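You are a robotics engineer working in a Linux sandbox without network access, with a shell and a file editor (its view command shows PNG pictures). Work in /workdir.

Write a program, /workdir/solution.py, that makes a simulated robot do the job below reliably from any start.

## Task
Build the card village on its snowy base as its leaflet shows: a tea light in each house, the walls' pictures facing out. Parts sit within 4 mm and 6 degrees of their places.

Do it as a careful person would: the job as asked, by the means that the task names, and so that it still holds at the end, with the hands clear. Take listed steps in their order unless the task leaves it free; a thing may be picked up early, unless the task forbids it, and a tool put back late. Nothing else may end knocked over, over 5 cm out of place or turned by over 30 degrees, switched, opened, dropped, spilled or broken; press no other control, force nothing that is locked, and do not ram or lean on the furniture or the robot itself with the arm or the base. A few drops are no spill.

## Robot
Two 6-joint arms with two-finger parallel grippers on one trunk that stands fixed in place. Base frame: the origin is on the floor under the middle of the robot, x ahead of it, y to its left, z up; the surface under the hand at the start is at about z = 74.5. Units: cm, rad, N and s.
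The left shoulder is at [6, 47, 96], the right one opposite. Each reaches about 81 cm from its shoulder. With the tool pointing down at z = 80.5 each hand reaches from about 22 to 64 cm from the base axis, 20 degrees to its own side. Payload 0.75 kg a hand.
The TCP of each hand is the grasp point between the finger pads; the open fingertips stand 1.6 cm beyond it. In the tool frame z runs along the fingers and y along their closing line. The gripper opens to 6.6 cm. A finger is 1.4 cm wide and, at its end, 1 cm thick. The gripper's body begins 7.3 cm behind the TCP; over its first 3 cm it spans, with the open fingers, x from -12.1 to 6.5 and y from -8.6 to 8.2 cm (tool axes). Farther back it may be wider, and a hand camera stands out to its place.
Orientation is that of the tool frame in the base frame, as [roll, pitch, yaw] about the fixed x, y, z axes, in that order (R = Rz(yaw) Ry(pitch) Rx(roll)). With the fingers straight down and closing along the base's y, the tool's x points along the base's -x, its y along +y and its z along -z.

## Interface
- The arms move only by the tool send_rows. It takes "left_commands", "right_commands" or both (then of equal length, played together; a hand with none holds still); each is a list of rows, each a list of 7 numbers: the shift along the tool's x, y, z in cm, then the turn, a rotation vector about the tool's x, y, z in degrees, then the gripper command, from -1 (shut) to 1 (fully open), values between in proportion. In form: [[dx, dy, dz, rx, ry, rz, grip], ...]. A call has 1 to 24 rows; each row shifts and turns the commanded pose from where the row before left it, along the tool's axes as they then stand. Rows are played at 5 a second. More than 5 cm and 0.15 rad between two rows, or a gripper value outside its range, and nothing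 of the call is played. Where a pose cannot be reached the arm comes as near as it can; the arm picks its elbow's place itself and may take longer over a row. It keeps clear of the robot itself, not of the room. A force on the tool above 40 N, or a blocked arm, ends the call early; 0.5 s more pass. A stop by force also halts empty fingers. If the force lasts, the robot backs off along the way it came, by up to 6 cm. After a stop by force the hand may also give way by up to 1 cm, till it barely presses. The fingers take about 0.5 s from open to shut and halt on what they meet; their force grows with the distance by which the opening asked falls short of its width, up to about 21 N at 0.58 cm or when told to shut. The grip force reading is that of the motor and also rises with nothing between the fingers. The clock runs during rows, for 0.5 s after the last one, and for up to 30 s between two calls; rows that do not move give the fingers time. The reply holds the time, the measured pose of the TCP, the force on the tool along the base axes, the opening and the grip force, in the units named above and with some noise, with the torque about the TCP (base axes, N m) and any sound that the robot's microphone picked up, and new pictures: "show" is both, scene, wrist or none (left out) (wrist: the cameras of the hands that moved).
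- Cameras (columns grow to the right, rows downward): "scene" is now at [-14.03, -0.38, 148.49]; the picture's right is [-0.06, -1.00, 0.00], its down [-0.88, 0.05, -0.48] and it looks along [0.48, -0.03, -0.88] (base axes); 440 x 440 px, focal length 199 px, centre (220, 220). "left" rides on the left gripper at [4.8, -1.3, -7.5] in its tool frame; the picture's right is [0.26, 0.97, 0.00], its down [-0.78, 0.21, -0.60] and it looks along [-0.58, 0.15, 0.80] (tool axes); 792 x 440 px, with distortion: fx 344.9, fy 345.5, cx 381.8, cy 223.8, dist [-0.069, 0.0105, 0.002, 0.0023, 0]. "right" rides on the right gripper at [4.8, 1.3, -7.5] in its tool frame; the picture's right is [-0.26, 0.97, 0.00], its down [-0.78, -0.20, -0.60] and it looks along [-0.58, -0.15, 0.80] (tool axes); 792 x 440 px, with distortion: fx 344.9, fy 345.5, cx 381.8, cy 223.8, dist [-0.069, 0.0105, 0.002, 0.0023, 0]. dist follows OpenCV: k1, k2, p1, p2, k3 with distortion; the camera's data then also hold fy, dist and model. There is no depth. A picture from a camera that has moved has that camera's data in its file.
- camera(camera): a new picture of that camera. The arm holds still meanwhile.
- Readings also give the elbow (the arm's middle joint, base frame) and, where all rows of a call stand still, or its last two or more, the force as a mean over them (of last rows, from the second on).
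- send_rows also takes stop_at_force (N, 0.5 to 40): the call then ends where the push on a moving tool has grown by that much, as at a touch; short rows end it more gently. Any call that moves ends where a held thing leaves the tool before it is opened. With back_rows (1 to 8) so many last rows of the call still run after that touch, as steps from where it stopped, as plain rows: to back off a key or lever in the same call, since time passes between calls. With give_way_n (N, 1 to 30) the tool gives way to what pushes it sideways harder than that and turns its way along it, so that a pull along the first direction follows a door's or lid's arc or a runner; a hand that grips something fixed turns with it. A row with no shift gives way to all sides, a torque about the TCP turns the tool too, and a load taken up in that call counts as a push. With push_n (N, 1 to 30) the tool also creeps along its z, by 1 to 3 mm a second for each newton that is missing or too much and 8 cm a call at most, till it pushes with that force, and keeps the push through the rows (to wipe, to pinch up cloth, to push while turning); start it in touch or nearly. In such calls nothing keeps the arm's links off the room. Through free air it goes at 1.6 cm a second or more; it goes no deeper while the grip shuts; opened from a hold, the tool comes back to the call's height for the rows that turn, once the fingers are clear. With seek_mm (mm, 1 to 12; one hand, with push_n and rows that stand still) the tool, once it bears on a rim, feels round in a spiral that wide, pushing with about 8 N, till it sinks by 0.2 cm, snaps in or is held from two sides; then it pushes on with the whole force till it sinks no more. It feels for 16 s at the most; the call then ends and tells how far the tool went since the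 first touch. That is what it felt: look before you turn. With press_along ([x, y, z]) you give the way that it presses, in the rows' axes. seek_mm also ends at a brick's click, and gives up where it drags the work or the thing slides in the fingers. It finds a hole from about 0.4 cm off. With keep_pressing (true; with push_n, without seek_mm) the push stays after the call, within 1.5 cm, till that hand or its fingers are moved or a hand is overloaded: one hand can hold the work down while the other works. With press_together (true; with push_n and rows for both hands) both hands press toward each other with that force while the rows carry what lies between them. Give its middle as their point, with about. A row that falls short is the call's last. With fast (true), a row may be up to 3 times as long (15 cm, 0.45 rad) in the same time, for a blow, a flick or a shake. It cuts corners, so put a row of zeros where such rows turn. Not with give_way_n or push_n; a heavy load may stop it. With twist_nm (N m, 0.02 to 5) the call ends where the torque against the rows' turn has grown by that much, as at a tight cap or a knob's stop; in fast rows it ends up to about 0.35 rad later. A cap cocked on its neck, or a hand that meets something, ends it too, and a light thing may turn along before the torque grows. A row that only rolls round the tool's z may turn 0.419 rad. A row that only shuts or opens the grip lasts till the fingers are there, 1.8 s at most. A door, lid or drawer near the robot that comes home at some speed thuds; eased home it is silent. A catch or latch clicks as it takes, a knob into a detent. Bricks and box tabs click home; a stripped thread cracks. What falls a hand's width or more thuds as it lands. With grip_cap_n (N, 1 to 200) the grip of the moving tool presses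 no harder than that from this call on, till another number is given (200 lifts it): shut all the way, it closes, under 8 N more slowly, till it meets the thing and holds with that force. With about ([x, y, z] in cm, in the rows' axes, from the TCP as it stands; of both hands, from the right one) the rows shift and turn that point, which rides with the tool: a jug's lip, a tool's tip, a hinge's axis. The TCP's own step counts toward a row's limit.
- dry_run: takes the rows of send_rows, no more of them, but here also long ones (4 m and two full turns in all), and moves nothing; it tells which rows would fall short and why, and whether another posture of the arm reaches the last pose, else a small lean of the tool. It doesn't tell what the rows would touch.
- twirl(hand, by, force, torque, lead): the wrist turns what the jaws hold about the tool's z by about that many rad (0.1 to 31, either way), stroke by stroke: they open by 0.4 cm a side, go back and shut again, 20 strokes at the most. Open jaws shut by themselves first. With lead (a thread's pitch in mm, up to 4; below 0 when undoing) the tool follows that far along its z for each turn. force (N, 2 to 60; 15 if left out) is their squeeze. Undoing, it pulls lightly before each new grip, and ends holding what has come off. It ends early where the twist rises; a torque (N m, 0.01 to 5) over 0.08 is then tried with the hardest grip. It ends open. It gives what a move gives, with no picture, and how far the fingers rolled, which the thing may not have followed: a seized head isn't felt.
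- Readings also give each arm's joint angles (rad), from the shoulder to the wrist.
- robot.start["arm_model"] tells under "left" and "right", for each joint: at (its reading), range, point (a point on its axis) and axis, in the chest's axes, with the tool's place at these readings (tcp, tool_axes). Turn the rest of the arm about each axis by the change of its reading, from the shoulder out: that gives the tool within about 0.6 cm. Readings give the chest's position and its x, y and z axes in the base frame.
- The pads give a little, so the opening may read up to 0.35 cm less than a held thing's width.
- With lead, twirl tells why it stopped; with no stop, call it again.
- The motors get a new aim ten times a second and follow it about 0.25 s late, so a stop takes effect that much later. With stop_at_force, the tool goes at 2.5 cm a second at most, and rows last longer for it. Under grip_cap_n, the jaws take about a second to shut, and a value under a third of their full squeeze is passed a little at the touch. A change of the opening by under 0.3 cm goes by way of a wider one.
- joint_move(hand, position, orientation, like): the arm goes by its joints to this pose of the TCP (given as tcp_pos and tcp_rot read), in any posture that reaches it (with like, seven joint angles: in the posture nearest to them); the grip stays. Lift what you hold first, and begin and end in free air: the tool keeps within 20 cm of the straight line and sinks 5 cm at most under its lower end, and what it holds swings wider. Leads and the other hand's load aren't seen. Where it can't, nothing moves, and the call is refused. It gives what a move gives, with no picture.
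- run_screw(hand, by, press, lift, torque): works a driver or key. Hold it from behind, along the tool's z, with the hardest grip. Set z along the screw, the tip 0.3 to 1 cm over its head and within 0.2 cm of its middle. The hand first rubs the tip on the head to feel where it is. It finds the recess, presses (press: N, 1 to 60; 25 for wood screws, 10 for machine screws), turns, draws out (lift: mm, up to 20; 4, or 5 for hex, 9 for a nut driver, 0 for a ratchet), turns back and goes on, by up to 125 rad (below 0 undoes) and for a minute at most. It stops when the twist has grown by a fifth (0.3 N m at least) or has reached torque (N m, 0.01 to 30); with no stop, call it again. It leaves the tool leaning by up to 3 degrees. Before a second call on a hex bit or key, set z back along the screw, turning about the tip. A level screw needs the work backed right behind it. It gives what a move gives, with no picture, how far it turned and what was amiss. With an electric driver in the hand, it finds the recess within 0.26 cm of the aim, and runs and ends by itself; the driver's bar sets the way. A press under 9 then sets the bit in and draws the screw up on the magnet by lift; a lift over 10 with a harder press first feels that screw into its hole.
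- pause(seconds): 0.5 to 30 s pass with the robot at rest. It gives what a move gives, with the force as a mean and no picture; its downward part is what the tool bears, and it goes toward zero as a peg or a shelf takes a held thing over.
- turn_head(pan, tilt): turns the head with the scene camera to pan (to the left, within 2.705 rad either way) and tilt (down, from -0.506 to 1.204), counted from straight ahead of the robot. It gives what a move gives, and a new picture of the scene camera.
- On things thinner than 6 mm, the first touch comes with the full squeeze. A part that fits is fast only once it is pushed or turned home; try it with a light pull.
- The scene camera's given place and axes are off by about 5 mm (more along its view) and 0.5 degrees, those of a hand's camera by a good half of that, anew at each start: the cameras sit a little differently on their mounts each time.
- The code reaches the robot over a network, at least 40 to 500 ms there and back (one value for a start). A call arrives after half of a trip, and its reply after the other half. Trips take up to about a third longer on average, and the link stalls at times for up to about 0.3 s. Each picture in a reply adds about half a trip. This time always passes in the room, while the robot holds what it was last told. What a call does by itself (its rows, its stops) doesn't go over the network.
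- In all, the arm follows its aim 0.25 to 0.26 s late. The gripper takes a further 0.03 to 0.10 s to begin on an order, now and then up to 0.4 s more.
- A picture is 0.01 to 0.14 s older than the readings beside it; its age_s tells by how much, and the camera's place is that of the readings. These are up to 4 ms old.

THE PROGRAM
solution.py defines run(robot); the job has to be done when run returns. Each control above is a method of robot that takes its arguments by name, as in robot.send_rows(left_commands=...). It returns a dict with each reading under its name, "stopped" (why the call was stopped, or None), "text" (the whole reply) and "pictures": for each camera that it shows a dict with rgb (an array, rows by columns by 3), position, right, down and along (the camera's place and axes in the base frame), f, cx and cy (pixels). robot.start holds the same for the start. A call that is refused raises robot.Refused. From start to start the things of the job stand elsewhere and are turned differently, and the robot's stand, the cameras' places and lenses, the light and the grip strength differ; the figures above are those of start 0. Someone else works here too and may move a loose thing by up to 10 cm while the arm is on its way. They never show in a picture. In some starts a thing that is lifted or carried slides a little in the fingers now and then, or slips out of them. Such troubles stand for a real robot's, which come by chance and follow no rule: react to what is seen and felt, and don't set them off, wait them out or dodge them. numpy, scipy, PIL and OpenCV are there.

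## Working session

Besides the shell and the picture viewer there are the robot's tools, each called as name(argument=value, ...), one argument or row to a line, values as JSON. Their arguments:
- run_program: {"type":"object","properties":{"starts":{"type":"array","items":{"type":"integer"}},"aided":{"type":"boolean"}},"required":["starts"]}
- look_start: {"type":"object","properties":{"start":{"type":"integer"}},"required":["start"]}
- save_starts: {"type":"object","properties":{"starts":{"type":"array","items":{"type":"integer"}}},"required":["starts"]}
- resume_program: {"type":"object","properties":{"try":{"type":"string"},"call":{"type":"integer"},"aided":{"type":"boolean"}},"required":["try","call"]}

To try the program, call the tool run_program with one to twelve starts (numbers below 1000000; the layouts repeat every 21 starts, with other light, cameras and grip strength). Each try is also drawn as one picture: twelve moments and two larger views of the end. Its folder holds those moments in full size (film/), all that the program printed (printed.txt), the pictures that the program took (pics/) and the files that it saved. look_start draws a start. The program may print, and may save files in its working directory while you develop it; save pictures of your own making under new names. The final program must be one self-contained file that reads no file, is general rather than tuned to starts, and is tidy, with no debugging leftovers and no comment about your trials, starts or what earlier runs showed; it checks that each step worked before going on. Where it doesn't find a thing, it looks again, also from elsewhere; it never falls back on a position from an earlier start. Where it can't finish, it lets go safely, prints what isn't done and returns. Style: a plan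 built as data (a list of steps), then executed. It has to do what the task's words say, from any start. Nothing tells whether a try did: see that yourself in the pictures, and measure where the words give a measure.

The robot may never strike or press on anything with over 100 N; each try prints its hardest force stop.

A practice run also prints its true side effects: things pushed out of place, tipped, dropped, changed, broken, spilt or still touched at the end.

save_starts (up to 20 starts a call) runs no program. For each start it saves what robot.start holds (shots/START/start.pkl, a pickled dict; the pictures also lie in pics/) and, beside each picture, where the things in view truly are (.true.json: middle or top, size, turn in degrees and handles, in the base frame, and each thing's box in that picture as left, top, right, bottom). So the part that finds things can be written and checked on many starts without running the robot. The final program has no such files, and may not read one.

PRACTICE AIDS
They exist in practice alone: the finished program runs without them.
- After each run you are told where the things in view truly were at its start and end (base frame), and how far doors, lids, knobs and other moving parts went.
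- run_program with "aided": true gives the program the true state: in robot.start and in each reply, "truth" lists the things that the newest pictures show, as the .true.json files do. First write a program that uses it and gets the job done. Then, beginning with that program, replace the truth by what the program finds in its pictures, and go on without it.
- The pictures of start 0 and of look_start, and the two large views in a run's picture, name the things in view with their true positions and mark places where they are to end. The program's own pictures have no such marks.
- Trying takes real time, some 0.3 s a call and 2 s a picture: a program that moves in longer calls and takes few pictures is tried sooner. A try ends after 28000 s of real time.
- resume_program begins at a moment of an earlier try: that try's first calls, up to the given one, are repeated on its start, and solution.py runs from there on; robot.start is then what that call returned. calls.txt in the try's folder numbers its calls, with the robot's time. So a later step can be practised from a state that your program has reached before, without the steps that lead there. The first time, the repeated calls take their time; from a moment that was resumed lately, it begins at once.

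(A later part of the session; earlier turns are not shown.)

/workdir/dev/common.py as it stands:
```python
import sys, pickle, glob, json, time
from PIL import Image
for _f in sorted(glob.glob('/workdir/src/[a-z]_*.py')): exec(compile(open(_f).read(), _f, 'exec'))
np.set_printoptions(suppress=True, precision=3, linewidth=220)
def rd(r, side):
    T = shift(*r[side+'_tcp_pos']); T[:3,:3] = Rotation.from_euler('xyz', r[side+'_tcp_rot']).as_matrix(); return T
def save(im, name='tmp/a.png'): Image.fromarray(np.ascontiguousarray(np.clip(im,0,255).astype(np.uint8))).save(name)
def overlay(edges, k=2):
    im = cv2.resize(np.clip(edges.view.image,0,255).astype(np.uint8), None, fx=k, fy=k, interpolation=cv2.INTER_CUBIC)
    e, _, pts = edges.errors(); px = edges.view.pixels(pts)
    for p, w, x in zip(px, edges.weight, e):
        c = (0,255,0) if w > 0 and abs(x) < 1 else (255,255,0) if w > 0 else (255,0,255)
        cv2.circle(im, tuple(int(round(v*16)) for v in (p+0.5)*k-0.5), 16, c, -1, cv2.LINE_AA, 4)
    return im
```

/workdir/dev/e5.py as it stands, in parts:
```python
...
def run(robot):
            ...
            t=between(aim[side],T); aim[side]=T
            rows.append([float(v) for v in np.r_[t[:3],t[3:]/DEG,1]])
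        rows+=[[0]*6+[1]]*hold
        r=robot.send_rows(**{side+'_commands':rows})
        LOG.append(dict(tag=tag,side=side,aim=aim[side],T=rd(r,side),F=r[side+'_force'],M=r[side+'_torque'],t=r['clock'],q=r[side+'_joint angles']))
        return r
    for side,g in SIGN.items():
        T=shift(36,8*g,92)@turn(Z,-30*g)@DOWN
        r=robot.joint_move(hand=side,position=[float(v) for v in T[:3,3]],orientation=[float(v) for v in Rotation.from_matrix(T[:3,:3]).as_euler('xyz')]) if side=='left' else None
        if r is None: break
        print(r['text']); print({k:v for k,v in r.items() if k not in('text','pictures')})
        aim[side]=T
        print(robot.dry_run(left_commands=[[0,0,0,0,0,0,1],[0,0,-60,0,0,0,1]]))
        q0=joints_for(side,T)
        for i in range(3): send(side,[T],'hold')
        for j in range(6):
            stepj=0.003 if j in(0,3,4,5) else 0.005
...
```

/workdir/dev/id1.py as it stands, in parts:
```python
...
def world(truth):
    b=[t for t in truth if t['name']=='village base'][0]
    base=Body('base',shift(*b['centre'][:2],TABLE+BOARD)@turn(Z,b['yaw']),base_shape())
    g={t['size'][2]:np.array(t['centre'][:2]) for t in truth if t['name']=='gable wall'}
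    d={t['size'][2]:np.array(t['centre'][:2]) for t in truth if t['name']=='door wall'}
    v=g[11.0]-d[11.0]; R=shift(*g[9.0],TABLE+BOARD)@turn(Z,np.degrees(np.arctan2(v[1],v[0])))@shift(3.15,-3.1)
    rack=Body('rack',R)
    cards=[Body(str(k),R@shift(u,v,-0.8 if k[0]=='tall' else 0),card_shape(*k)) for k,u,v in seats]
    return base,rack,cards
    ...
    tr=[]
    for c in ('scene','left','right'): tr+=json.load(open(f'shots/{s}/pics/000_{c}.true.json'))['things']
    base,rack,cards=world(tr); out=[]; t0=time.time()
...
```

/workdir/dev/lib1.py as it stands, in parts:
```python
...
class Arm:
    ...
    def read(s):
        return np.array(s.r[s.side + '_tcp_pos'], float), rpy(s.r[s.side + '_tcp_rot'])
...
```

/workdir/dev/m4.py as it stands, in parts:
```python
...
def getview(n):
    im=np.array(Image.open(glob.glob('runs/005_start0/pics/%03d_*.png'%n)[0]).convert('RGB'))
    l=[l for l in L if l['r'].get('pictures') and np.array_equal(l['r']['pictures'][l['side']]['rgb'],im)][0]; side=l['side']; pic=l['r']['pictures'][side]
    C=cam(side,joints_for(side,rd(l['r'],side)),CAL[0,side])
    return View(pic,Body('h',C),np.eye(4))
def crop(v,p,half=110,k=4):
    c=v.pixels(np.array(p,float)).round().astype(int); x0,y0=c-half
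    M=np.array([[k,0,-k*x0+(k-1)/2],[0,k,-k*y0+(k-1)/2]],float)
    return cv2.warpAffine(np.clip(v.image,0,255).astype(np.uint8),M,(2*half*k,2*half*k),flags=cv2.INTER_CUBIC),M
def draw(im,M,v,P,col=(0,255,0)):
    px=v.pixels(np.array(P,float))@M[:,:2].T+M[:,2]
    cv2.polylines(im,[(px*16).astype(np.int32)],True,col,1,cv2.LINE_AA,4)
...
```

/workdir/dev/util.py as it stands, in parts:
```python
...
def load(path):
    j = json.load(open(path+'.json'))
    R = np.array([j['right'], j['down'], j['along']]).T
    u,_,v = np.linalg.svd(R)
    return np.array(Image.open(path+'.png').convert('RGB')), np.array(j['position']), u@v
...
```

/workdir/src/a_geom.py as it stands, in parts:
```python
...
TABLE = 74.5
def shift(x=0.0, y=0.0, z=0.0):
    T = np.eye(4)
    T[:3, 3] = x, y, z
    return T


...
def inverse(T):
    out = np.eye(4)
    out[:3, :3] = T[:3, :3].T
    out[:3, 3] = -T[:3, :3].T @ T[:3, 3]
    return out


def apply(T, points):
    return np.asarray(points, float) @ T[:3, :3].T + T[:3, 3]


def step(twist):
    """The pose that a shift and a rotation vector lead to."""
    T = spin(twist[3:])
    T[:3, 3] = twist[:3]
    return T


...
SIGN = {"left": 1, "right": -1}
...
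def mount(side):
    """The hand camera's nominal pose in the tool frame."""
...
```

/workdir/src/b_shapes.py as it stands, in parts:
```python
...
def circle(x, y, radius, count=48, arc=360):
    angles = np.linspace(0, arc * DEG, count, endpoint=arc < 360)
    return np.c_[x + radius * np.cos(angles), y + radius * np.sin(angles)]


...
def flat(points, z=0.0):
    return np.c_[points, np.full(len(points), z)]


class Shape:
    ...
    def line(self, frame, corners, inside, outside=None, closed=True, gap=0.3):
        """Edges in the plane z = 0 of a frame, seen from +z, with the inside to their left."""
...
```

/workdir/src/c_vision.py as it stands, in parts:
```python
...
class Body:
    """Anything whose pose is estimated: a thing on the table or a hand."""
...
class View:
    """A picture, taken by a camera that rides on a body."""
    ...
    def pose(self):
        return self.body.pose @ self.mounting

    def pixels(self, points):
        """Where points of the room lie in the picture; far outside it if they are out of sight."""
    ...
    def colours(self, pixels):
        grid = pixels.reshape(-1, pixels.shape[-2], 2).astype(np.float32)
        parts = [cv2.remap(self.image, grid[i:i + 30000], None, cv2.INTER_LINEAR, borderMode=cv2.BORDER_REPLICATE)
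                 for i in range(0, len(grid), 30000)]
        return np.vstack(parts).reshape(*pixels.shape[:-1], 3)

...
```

View /workdir/tmp/b.png

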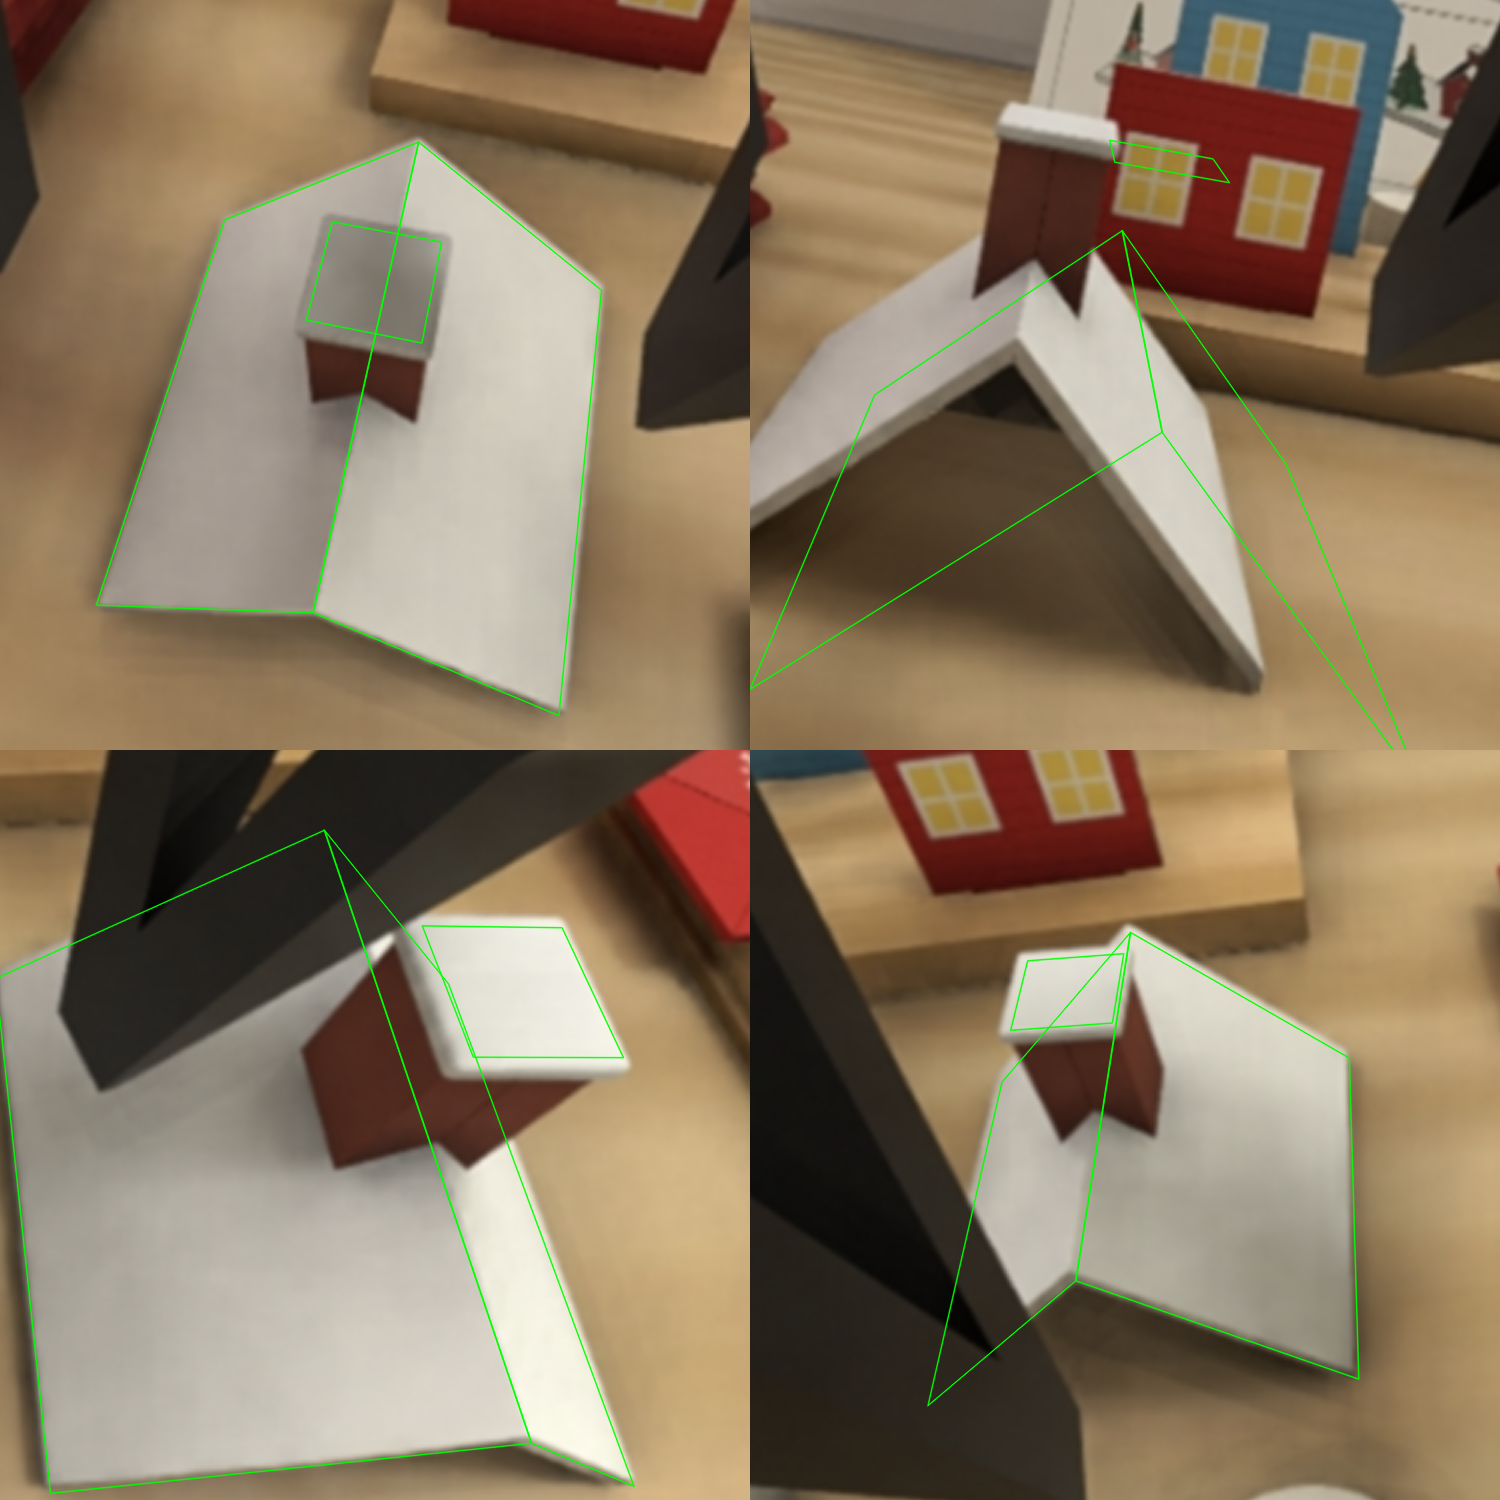

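```bash
cd /workdir && cat > dev/m5.py <<'EOF'
exec(open('dev/m4.py').read().split("if __name__=='__main__':\n    ims")[0])
ims=[]
for n,(x,y) in ((47,(32,-27.8)),(20,(64,9.4)),(22,(64,9.4)),(44,(32,-27.8)),(24,(64,9.4)),(43,(32,-27.8))):
    v=getview(n); T=shift(x,y,TABLE)
    im,M=crop(v,[x,y,76],65,4)
    draw(im,M,v,apply(T,flat(circle(0,0,1.9),1.7))); draw(im,M,v,apply(T,flat(circle(0,0,1.9),0)),(0,0,255))
    draw(im,M,v,apply(T,[(0,0,1.7),(0,0,3.6)]))
    ims.append(im[::-1,::-1])
save(np.vstack([np.hstack(ims[:3]),np.hstack(ims[3:])]),'tmp/b.png')
EOF
python3 dev/m5.py
```

```text
(no output)
```

View /workdir/tmp/b.png

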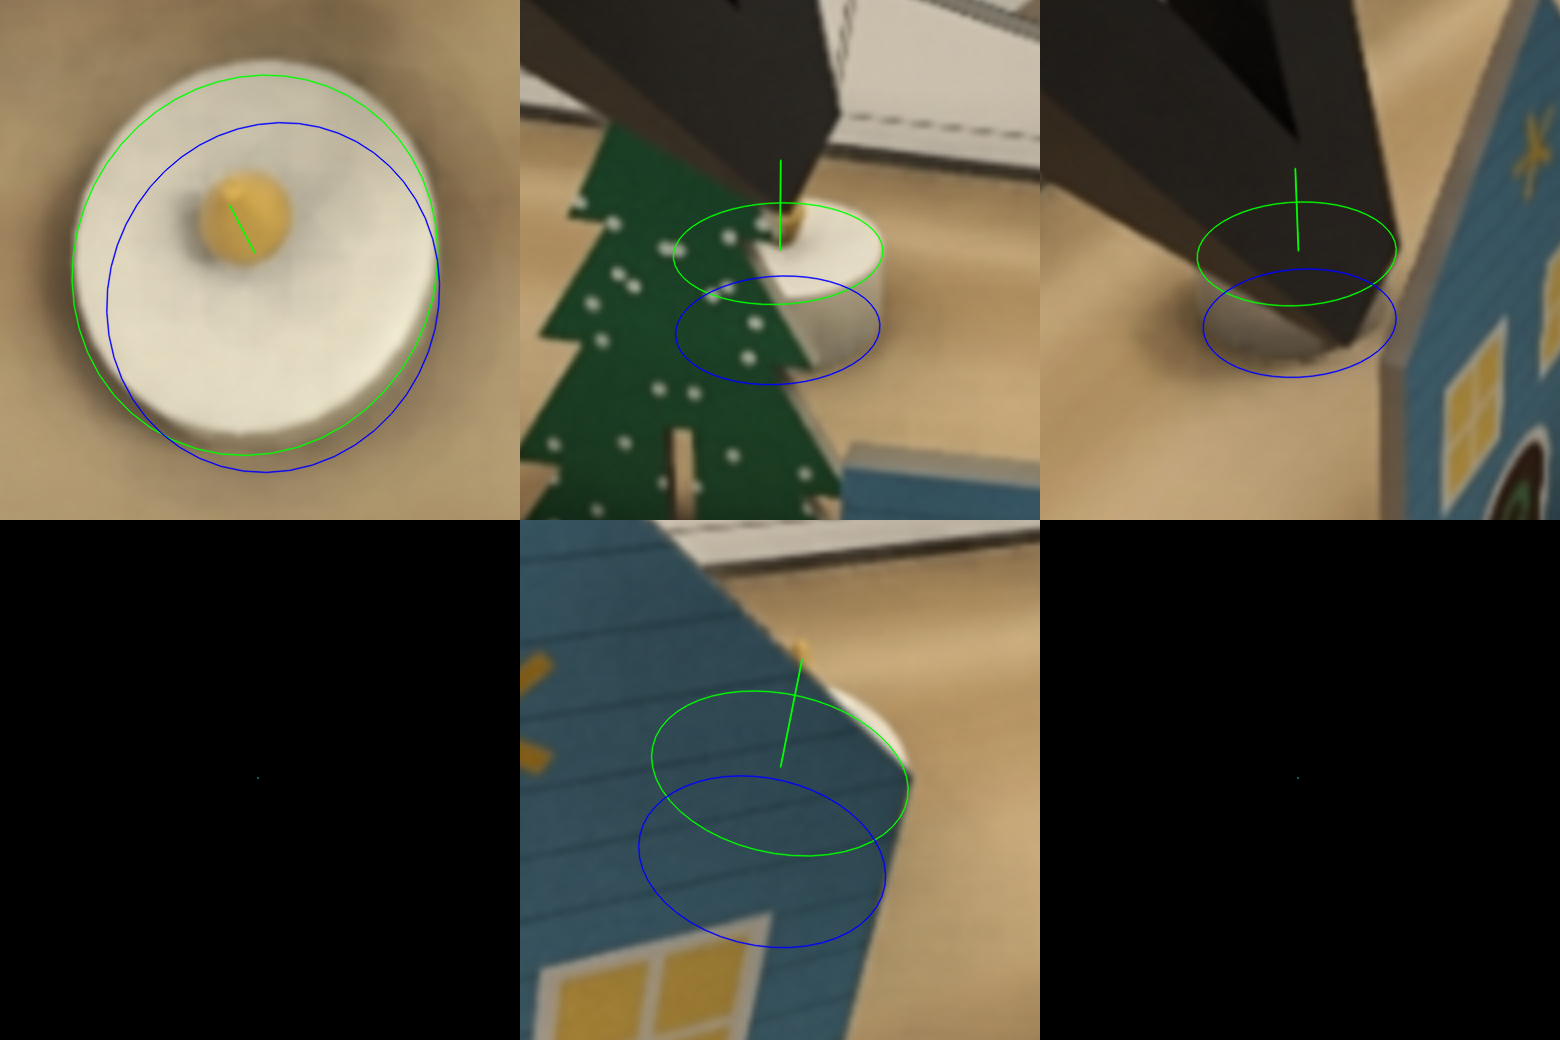

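```bash
cd /workdir && cat > dev/m6.py <<'EOF'
exec(open('dev/id5.py').read().split("if __name__")[0])
from scipy.spatial import ConvexHull
CAL=pickle.load(open('tmp/cal.pkl','rb'))
def finger(w):
    return np.array([(x*hx,w/2+y,z) for z,hx,ys in ((1.6,0.5,(-0.05,0.15)),(-4.8,2.8,(0.4,2.3)),(-6.9,2.8,(0.5,2.3))) for x in (-1,1) for y in ys])
ims=[]
def one(pic,side,p,w):
    v=View(pic,Body('h',np.eye(4)),mount(side)@step(p[9:]))
    im=np.clip(255*(v.image/255)**0.55,0,255).astype(np.uint8)
    for g in (-1,1):
        F=finger(w)*(1,g,1)
        for a,b in [(i,i+4) for i in range(8)]+[(0,1),(0,2),(1,3),(2,3),(4,5),(4,6),(5,7),(6,7)]:
            px=v.pixels(F[a]+(F[b]-F[a])*np.linspace(0,1,20)[:,None]); px=px[px[:,0]>-900]
            cv2.polylines(im,[(px*16).astype(np.int32)],False,(0,255,0),1,cv2.LINE_AA,4)
    ims.append(im[::-1,::-1])
for s in (0,1,9):
    L=pickle.load(open(f'runs/006_start{s}/log.pkl','rb'))
    for side in SIGN:
        l=[l for l in L if l['side']==side and l['r'].get('pictures')][1]
        one(l['r']['pictures'][side],side,CAL[s,side],l['r'][side+'_gripper_width'])
L=pickle.load(open(f'runs/004_start0/log.pkl','rb'))
for l in L:
    if l['r'].get('pictures') and l['r'][l['side']+'_gripper_width']<6: print(l['side'],l['r'][l['side']+'_gripper_width']); 
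ll=[l for l in L if l['r'].get('pictures') and l['r'][l['side']+'_gripper_width']<6]
for l in (ll+ll)[:2]: one(l['r']['pictures'][l['side']],l['side'],CAL[0,l['side']],l['r'][l['side']+'_gripper_width'])
save(np.vstack([np.hstack(ims[i:i+2]) for i in range(0,len(ims),2)]),'tmp/b.png')
EOF
python3 dev/m6.py
```

```text
(no output)
```

View /workdir/tmp/b.png

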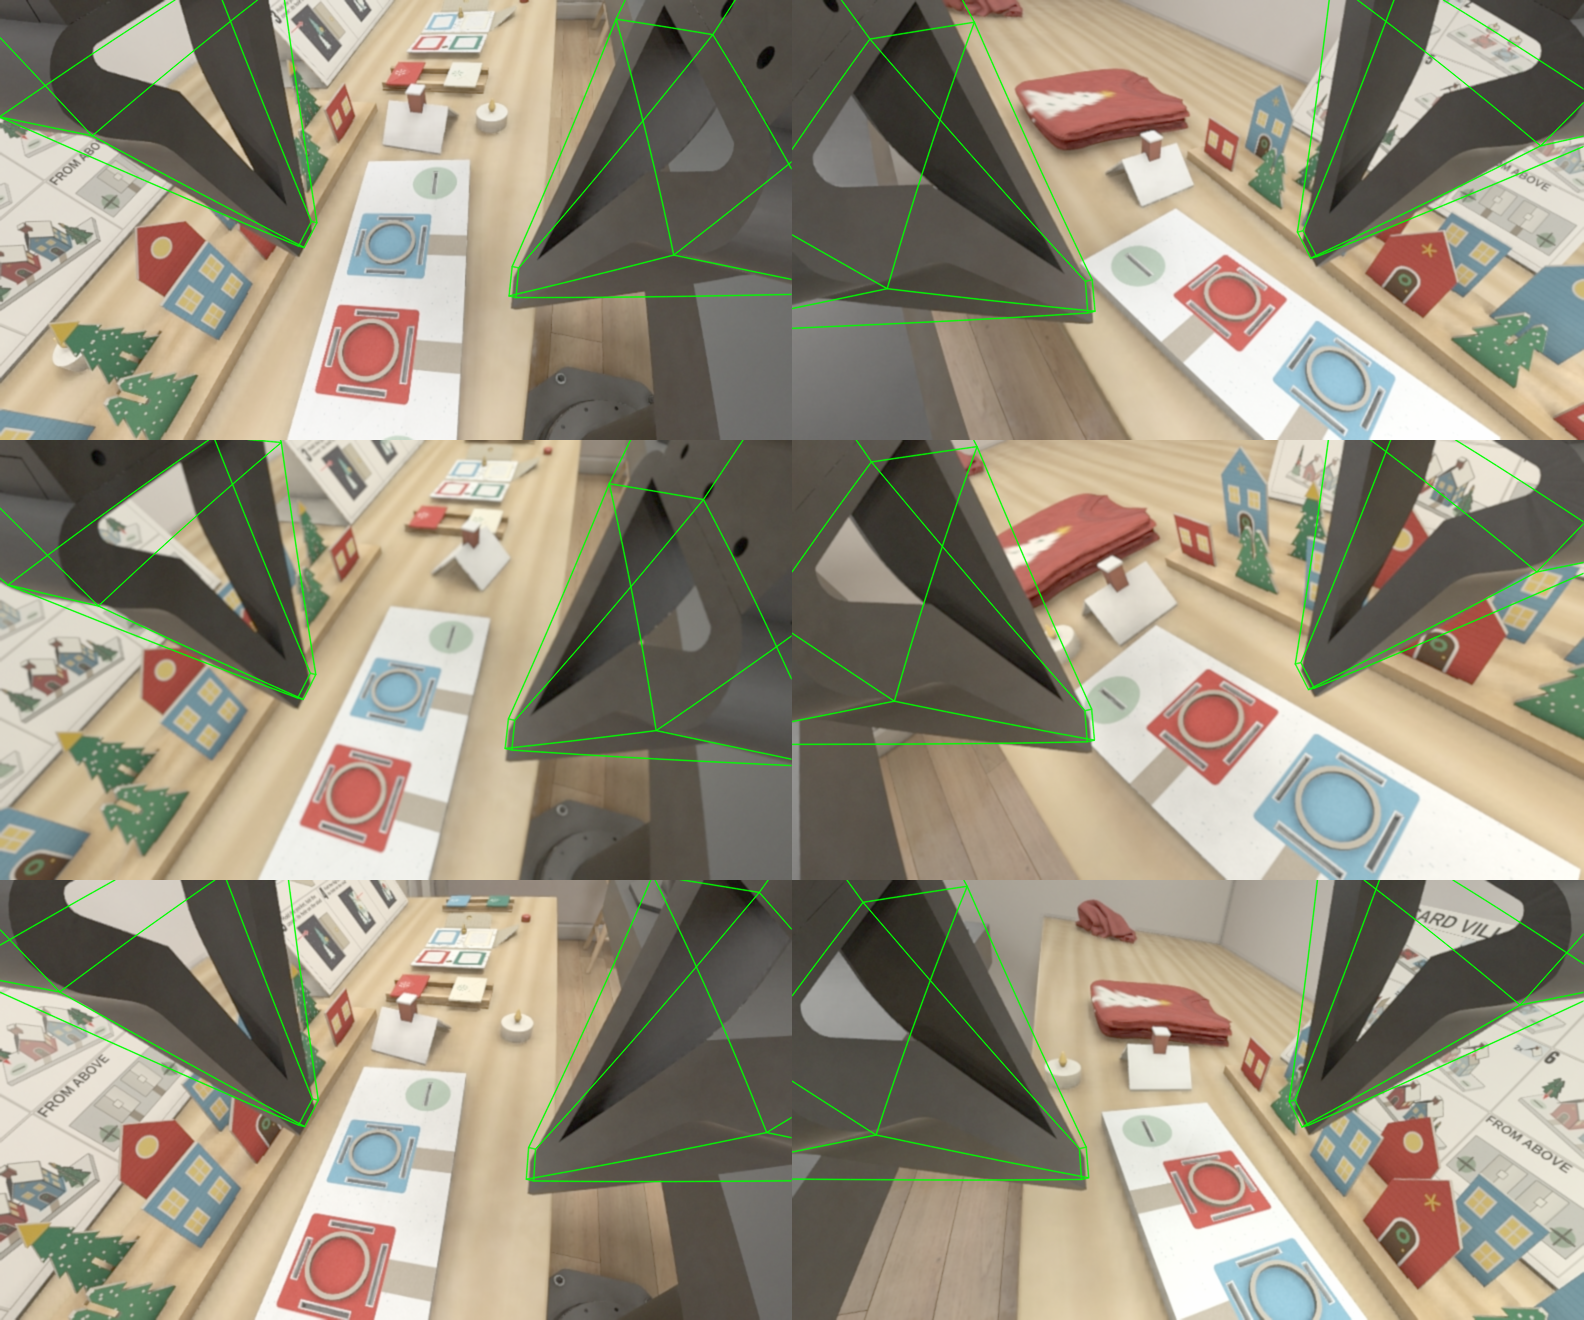

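```bash
cd /workdir && cat > dev/layouts.py <<'EOF'
exec(open('dev/id1.py').read().split("if __name__")[0])
def truth(s):
    tr=[]
    for c in ('scene','left','right'):
        for t in json.load(open(f'shots/{s}/pics/000_{c}.true.json'))['things']:
            if not any(t['centre']==u['centre'] for u in tr): tr.append(t)
    return tr
def pic_pose(p):
    T=shift(*p['position']); u,_,v=np.linalg.svd(np.array([p['right'],p['down'],p['along']]).T); T[:3,:3]=u@v; return T
if __name__=='__main__':
    ims=[]
    for s in range(20):
        tr=truth(s); base,rack,cards=world(tr)
        loc=lambda n:[(tuple(apply(inverse(rack.pose),t['centre'])[:2].round(1).tolist()),round((t['yaw']-np.degrees(np.arctan2(rack.pose[1,0],rack.pose[0,0])))%180)) for t in tr if t['name']==n]
        print(s,'rack',rack.pose[:2,3].round(1),np.degrees(np.arctan2(rack.pose[1,0],rack.pose[0,0])).round(1),'base',loc('village base'),'lights',[a for a,b in loc('battery tea light')],'roofs',loc('snowy roof'))
        st=pickle.load(open(f'shots/{s}/start.pkl','rb')); p=st['pictures']['scene']
        v=View(p,Body('c',pic_pose(p)),np.eye(4))
        U,V=np.meshgrid(np.arange(-48,48,0.25),np.arange(45,-32,-0.25))
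        im=v.colours(v.pixels(apply(rack.pose,np.stack([U,V,U*0-1.4],-1)))).clip(0,255).astype(np.uint8)
        for vv in (10,20): cv2.line(im,(0,(45-vv)*4),(384,(45-vv)*4),(0,255,0),1)
        cv2.putText(im,str(s),(3,18),0,0.6,(255,255,0),2); ims.append(im)
    save(np.vstack([np.hstack(ims[i:i+4]) for i in range(0,20,4)]),'tmp/b.png')
EOF
python3 dev/layouts.py
```

```text
0 rack [53.  -3.1] -90.3 base [((-0.2, -16.6), 9)] lights [(-12.6, 10.9), (24.8, -20.8)] roofs [((-24.1, -12.0), 3), ((22.4, -12.3), 175)]
1 rack [55.   3.1] -90.0 base [((-1.2, -18.0), 3)] lights [(-24.0, -20.7), (16.0, 10.8)] roofs [((-23.2, -12.8), 0), ((25.4, -18.1), 74)]
2 rack [ 55.7 -14.5] -89.3 base [((-0.4, -21.5), 179)] lights [(-25.4, -27.1), (0.6, -10.1)] roofs [((-24.3, -18.4), 170), ((8.4, 11.5), 81)]
3 rack [ 56.4 -11.7] -98.4 base [((3.5, -19.4), 2)] lights [(-17.8, -26.0), (27.5, -21.3)] roofs [((-20.5, -17.4), 8), ((25.4, -10.6), 8)]
4 rack [56.3 -0.7] -86.6 base [((0.5, -15.7), 4)] lights [(-21.2, -26.4), (33.4, -28.8)] roofs [((-22.2, -17.8), 171), ((23.0, -15.7), 175)]
5 rack [55. -7.] -90.0 base [((2.3, -16.8), 4)] lights [(-24.5, -27.8), (25.0, -16.4)] roofs [((-20.5, -13.9), 169), ((15.2, 15.2), 167)]
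6 rack [53.4 -1. ] -88.5 base [((-2.5, -15.7), 168)] lights [(-24.6, -23.4), (28.3, -21.6)] roofs [((-14.9, 12.8), 117), ((22.5, -12.5), 170)]
7 rack [54.3  4.5] -90.2 base [((3.2, -20.0), 7)] lights [(-19.9, -23.3), (29.4, -16.9)] roofs [((-22.0, -14.4), 176), ((25.6, 18.0), 87)]
8 rack [53.9 -0.5] -89.0 base [((2.2, -13.5), 178)] lights [(-15.6, -24.4), (10.9, -24.7)] roofs [((-20.4, -13.6), 1), ((25.1, -14.7), 7)]
9 rack [54.1  0.8] -90.5 base [((-0.9, -15.3), 6)] lights [(-24.2, -25.8), (25.3, -23.8)] roofs [((-25.6, -14.9), 180), ((21.9, -11.4), 170)]
10 rack [55. -7.] -90.0 base [((1.8, -20.3), 174)] lights [(-21.6, -18.1), (27.8, -21.5)] roofs [((-18.4, 11.4), 114), ((25.3, -11.9), 67)]
11 rack [53.6  4.4] -88.5 base [((1.8, -16.0), 5)] lights [(-24.3, -21.8), (28.5, 9.7)] roofs [((-21.8, -12.5), 14), ((25.8, -19.5), 32)]
12 rack [51.8 -0.5] -91.5 base [((3.8, -15.9), 171)] lights [(-20.6, -25.4), (21.5, 18.7)] roofs [((-20.4, -13.5), 168), ((27.7, -17.3), 95)]
13 rack [ 57.3 -11.6] -89.3 base [((1.0, -23.9), 1)] lights [(4.1, -12.1), (25.5, -25.3)] roofs [((-22.2, -14.6), 4), ((25.0, -12.1), 175)]
14 rack [54.4  4.4] -90.2 base [((-5.1, -20.3), 3)] lights [(-26.8, -22.6), (5.2, -9.5)] roofs [((-26.8, -12.3), 0), ((20.9, -13.3), 23)]
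15 rack [54.7  4.7] -85.9 base [((-4.9, -18.1), 175)] lights [(-28.5, -19.3), (16.4, -26.7)] roofs [((-26.9, -11.5), 170), ((18.5, -14.6), 100)]
16 rack [55.   3.1] -90.0 base [((-2.0, -22.3), 0)] lights [(-23.4, -17.9), (22.6, -23.8)] roofs [((-15.0, 11.9), 96), ((20.8, -12.6), 97)]
17 rack [55.  8.] -90.0 base [((3.0, -21.1), 179)] lights [(-21.8, -25.4), (-2.6, -10.2)] roofs [((-19.8, -12.9), 5), ((22.2, 11.1), 107)]
18 rack [53.8  5.5] -91.2 base [((-3.0, -18.8), 178)] lights [(-25.1, -23.9), (19.4, -14.9)] roofs [((-25.4, -12.2), 1), ((12.7, 12.0), 12)]
19 rack [54.8 -1.6] -92.9 base [((2.2, -19.0), 5)] lights [(-30.5, -29.3), (23.7, -21.2)] roofs [((-21.6, -19.1), 20), ((26.1, -10.8), 3)]
```

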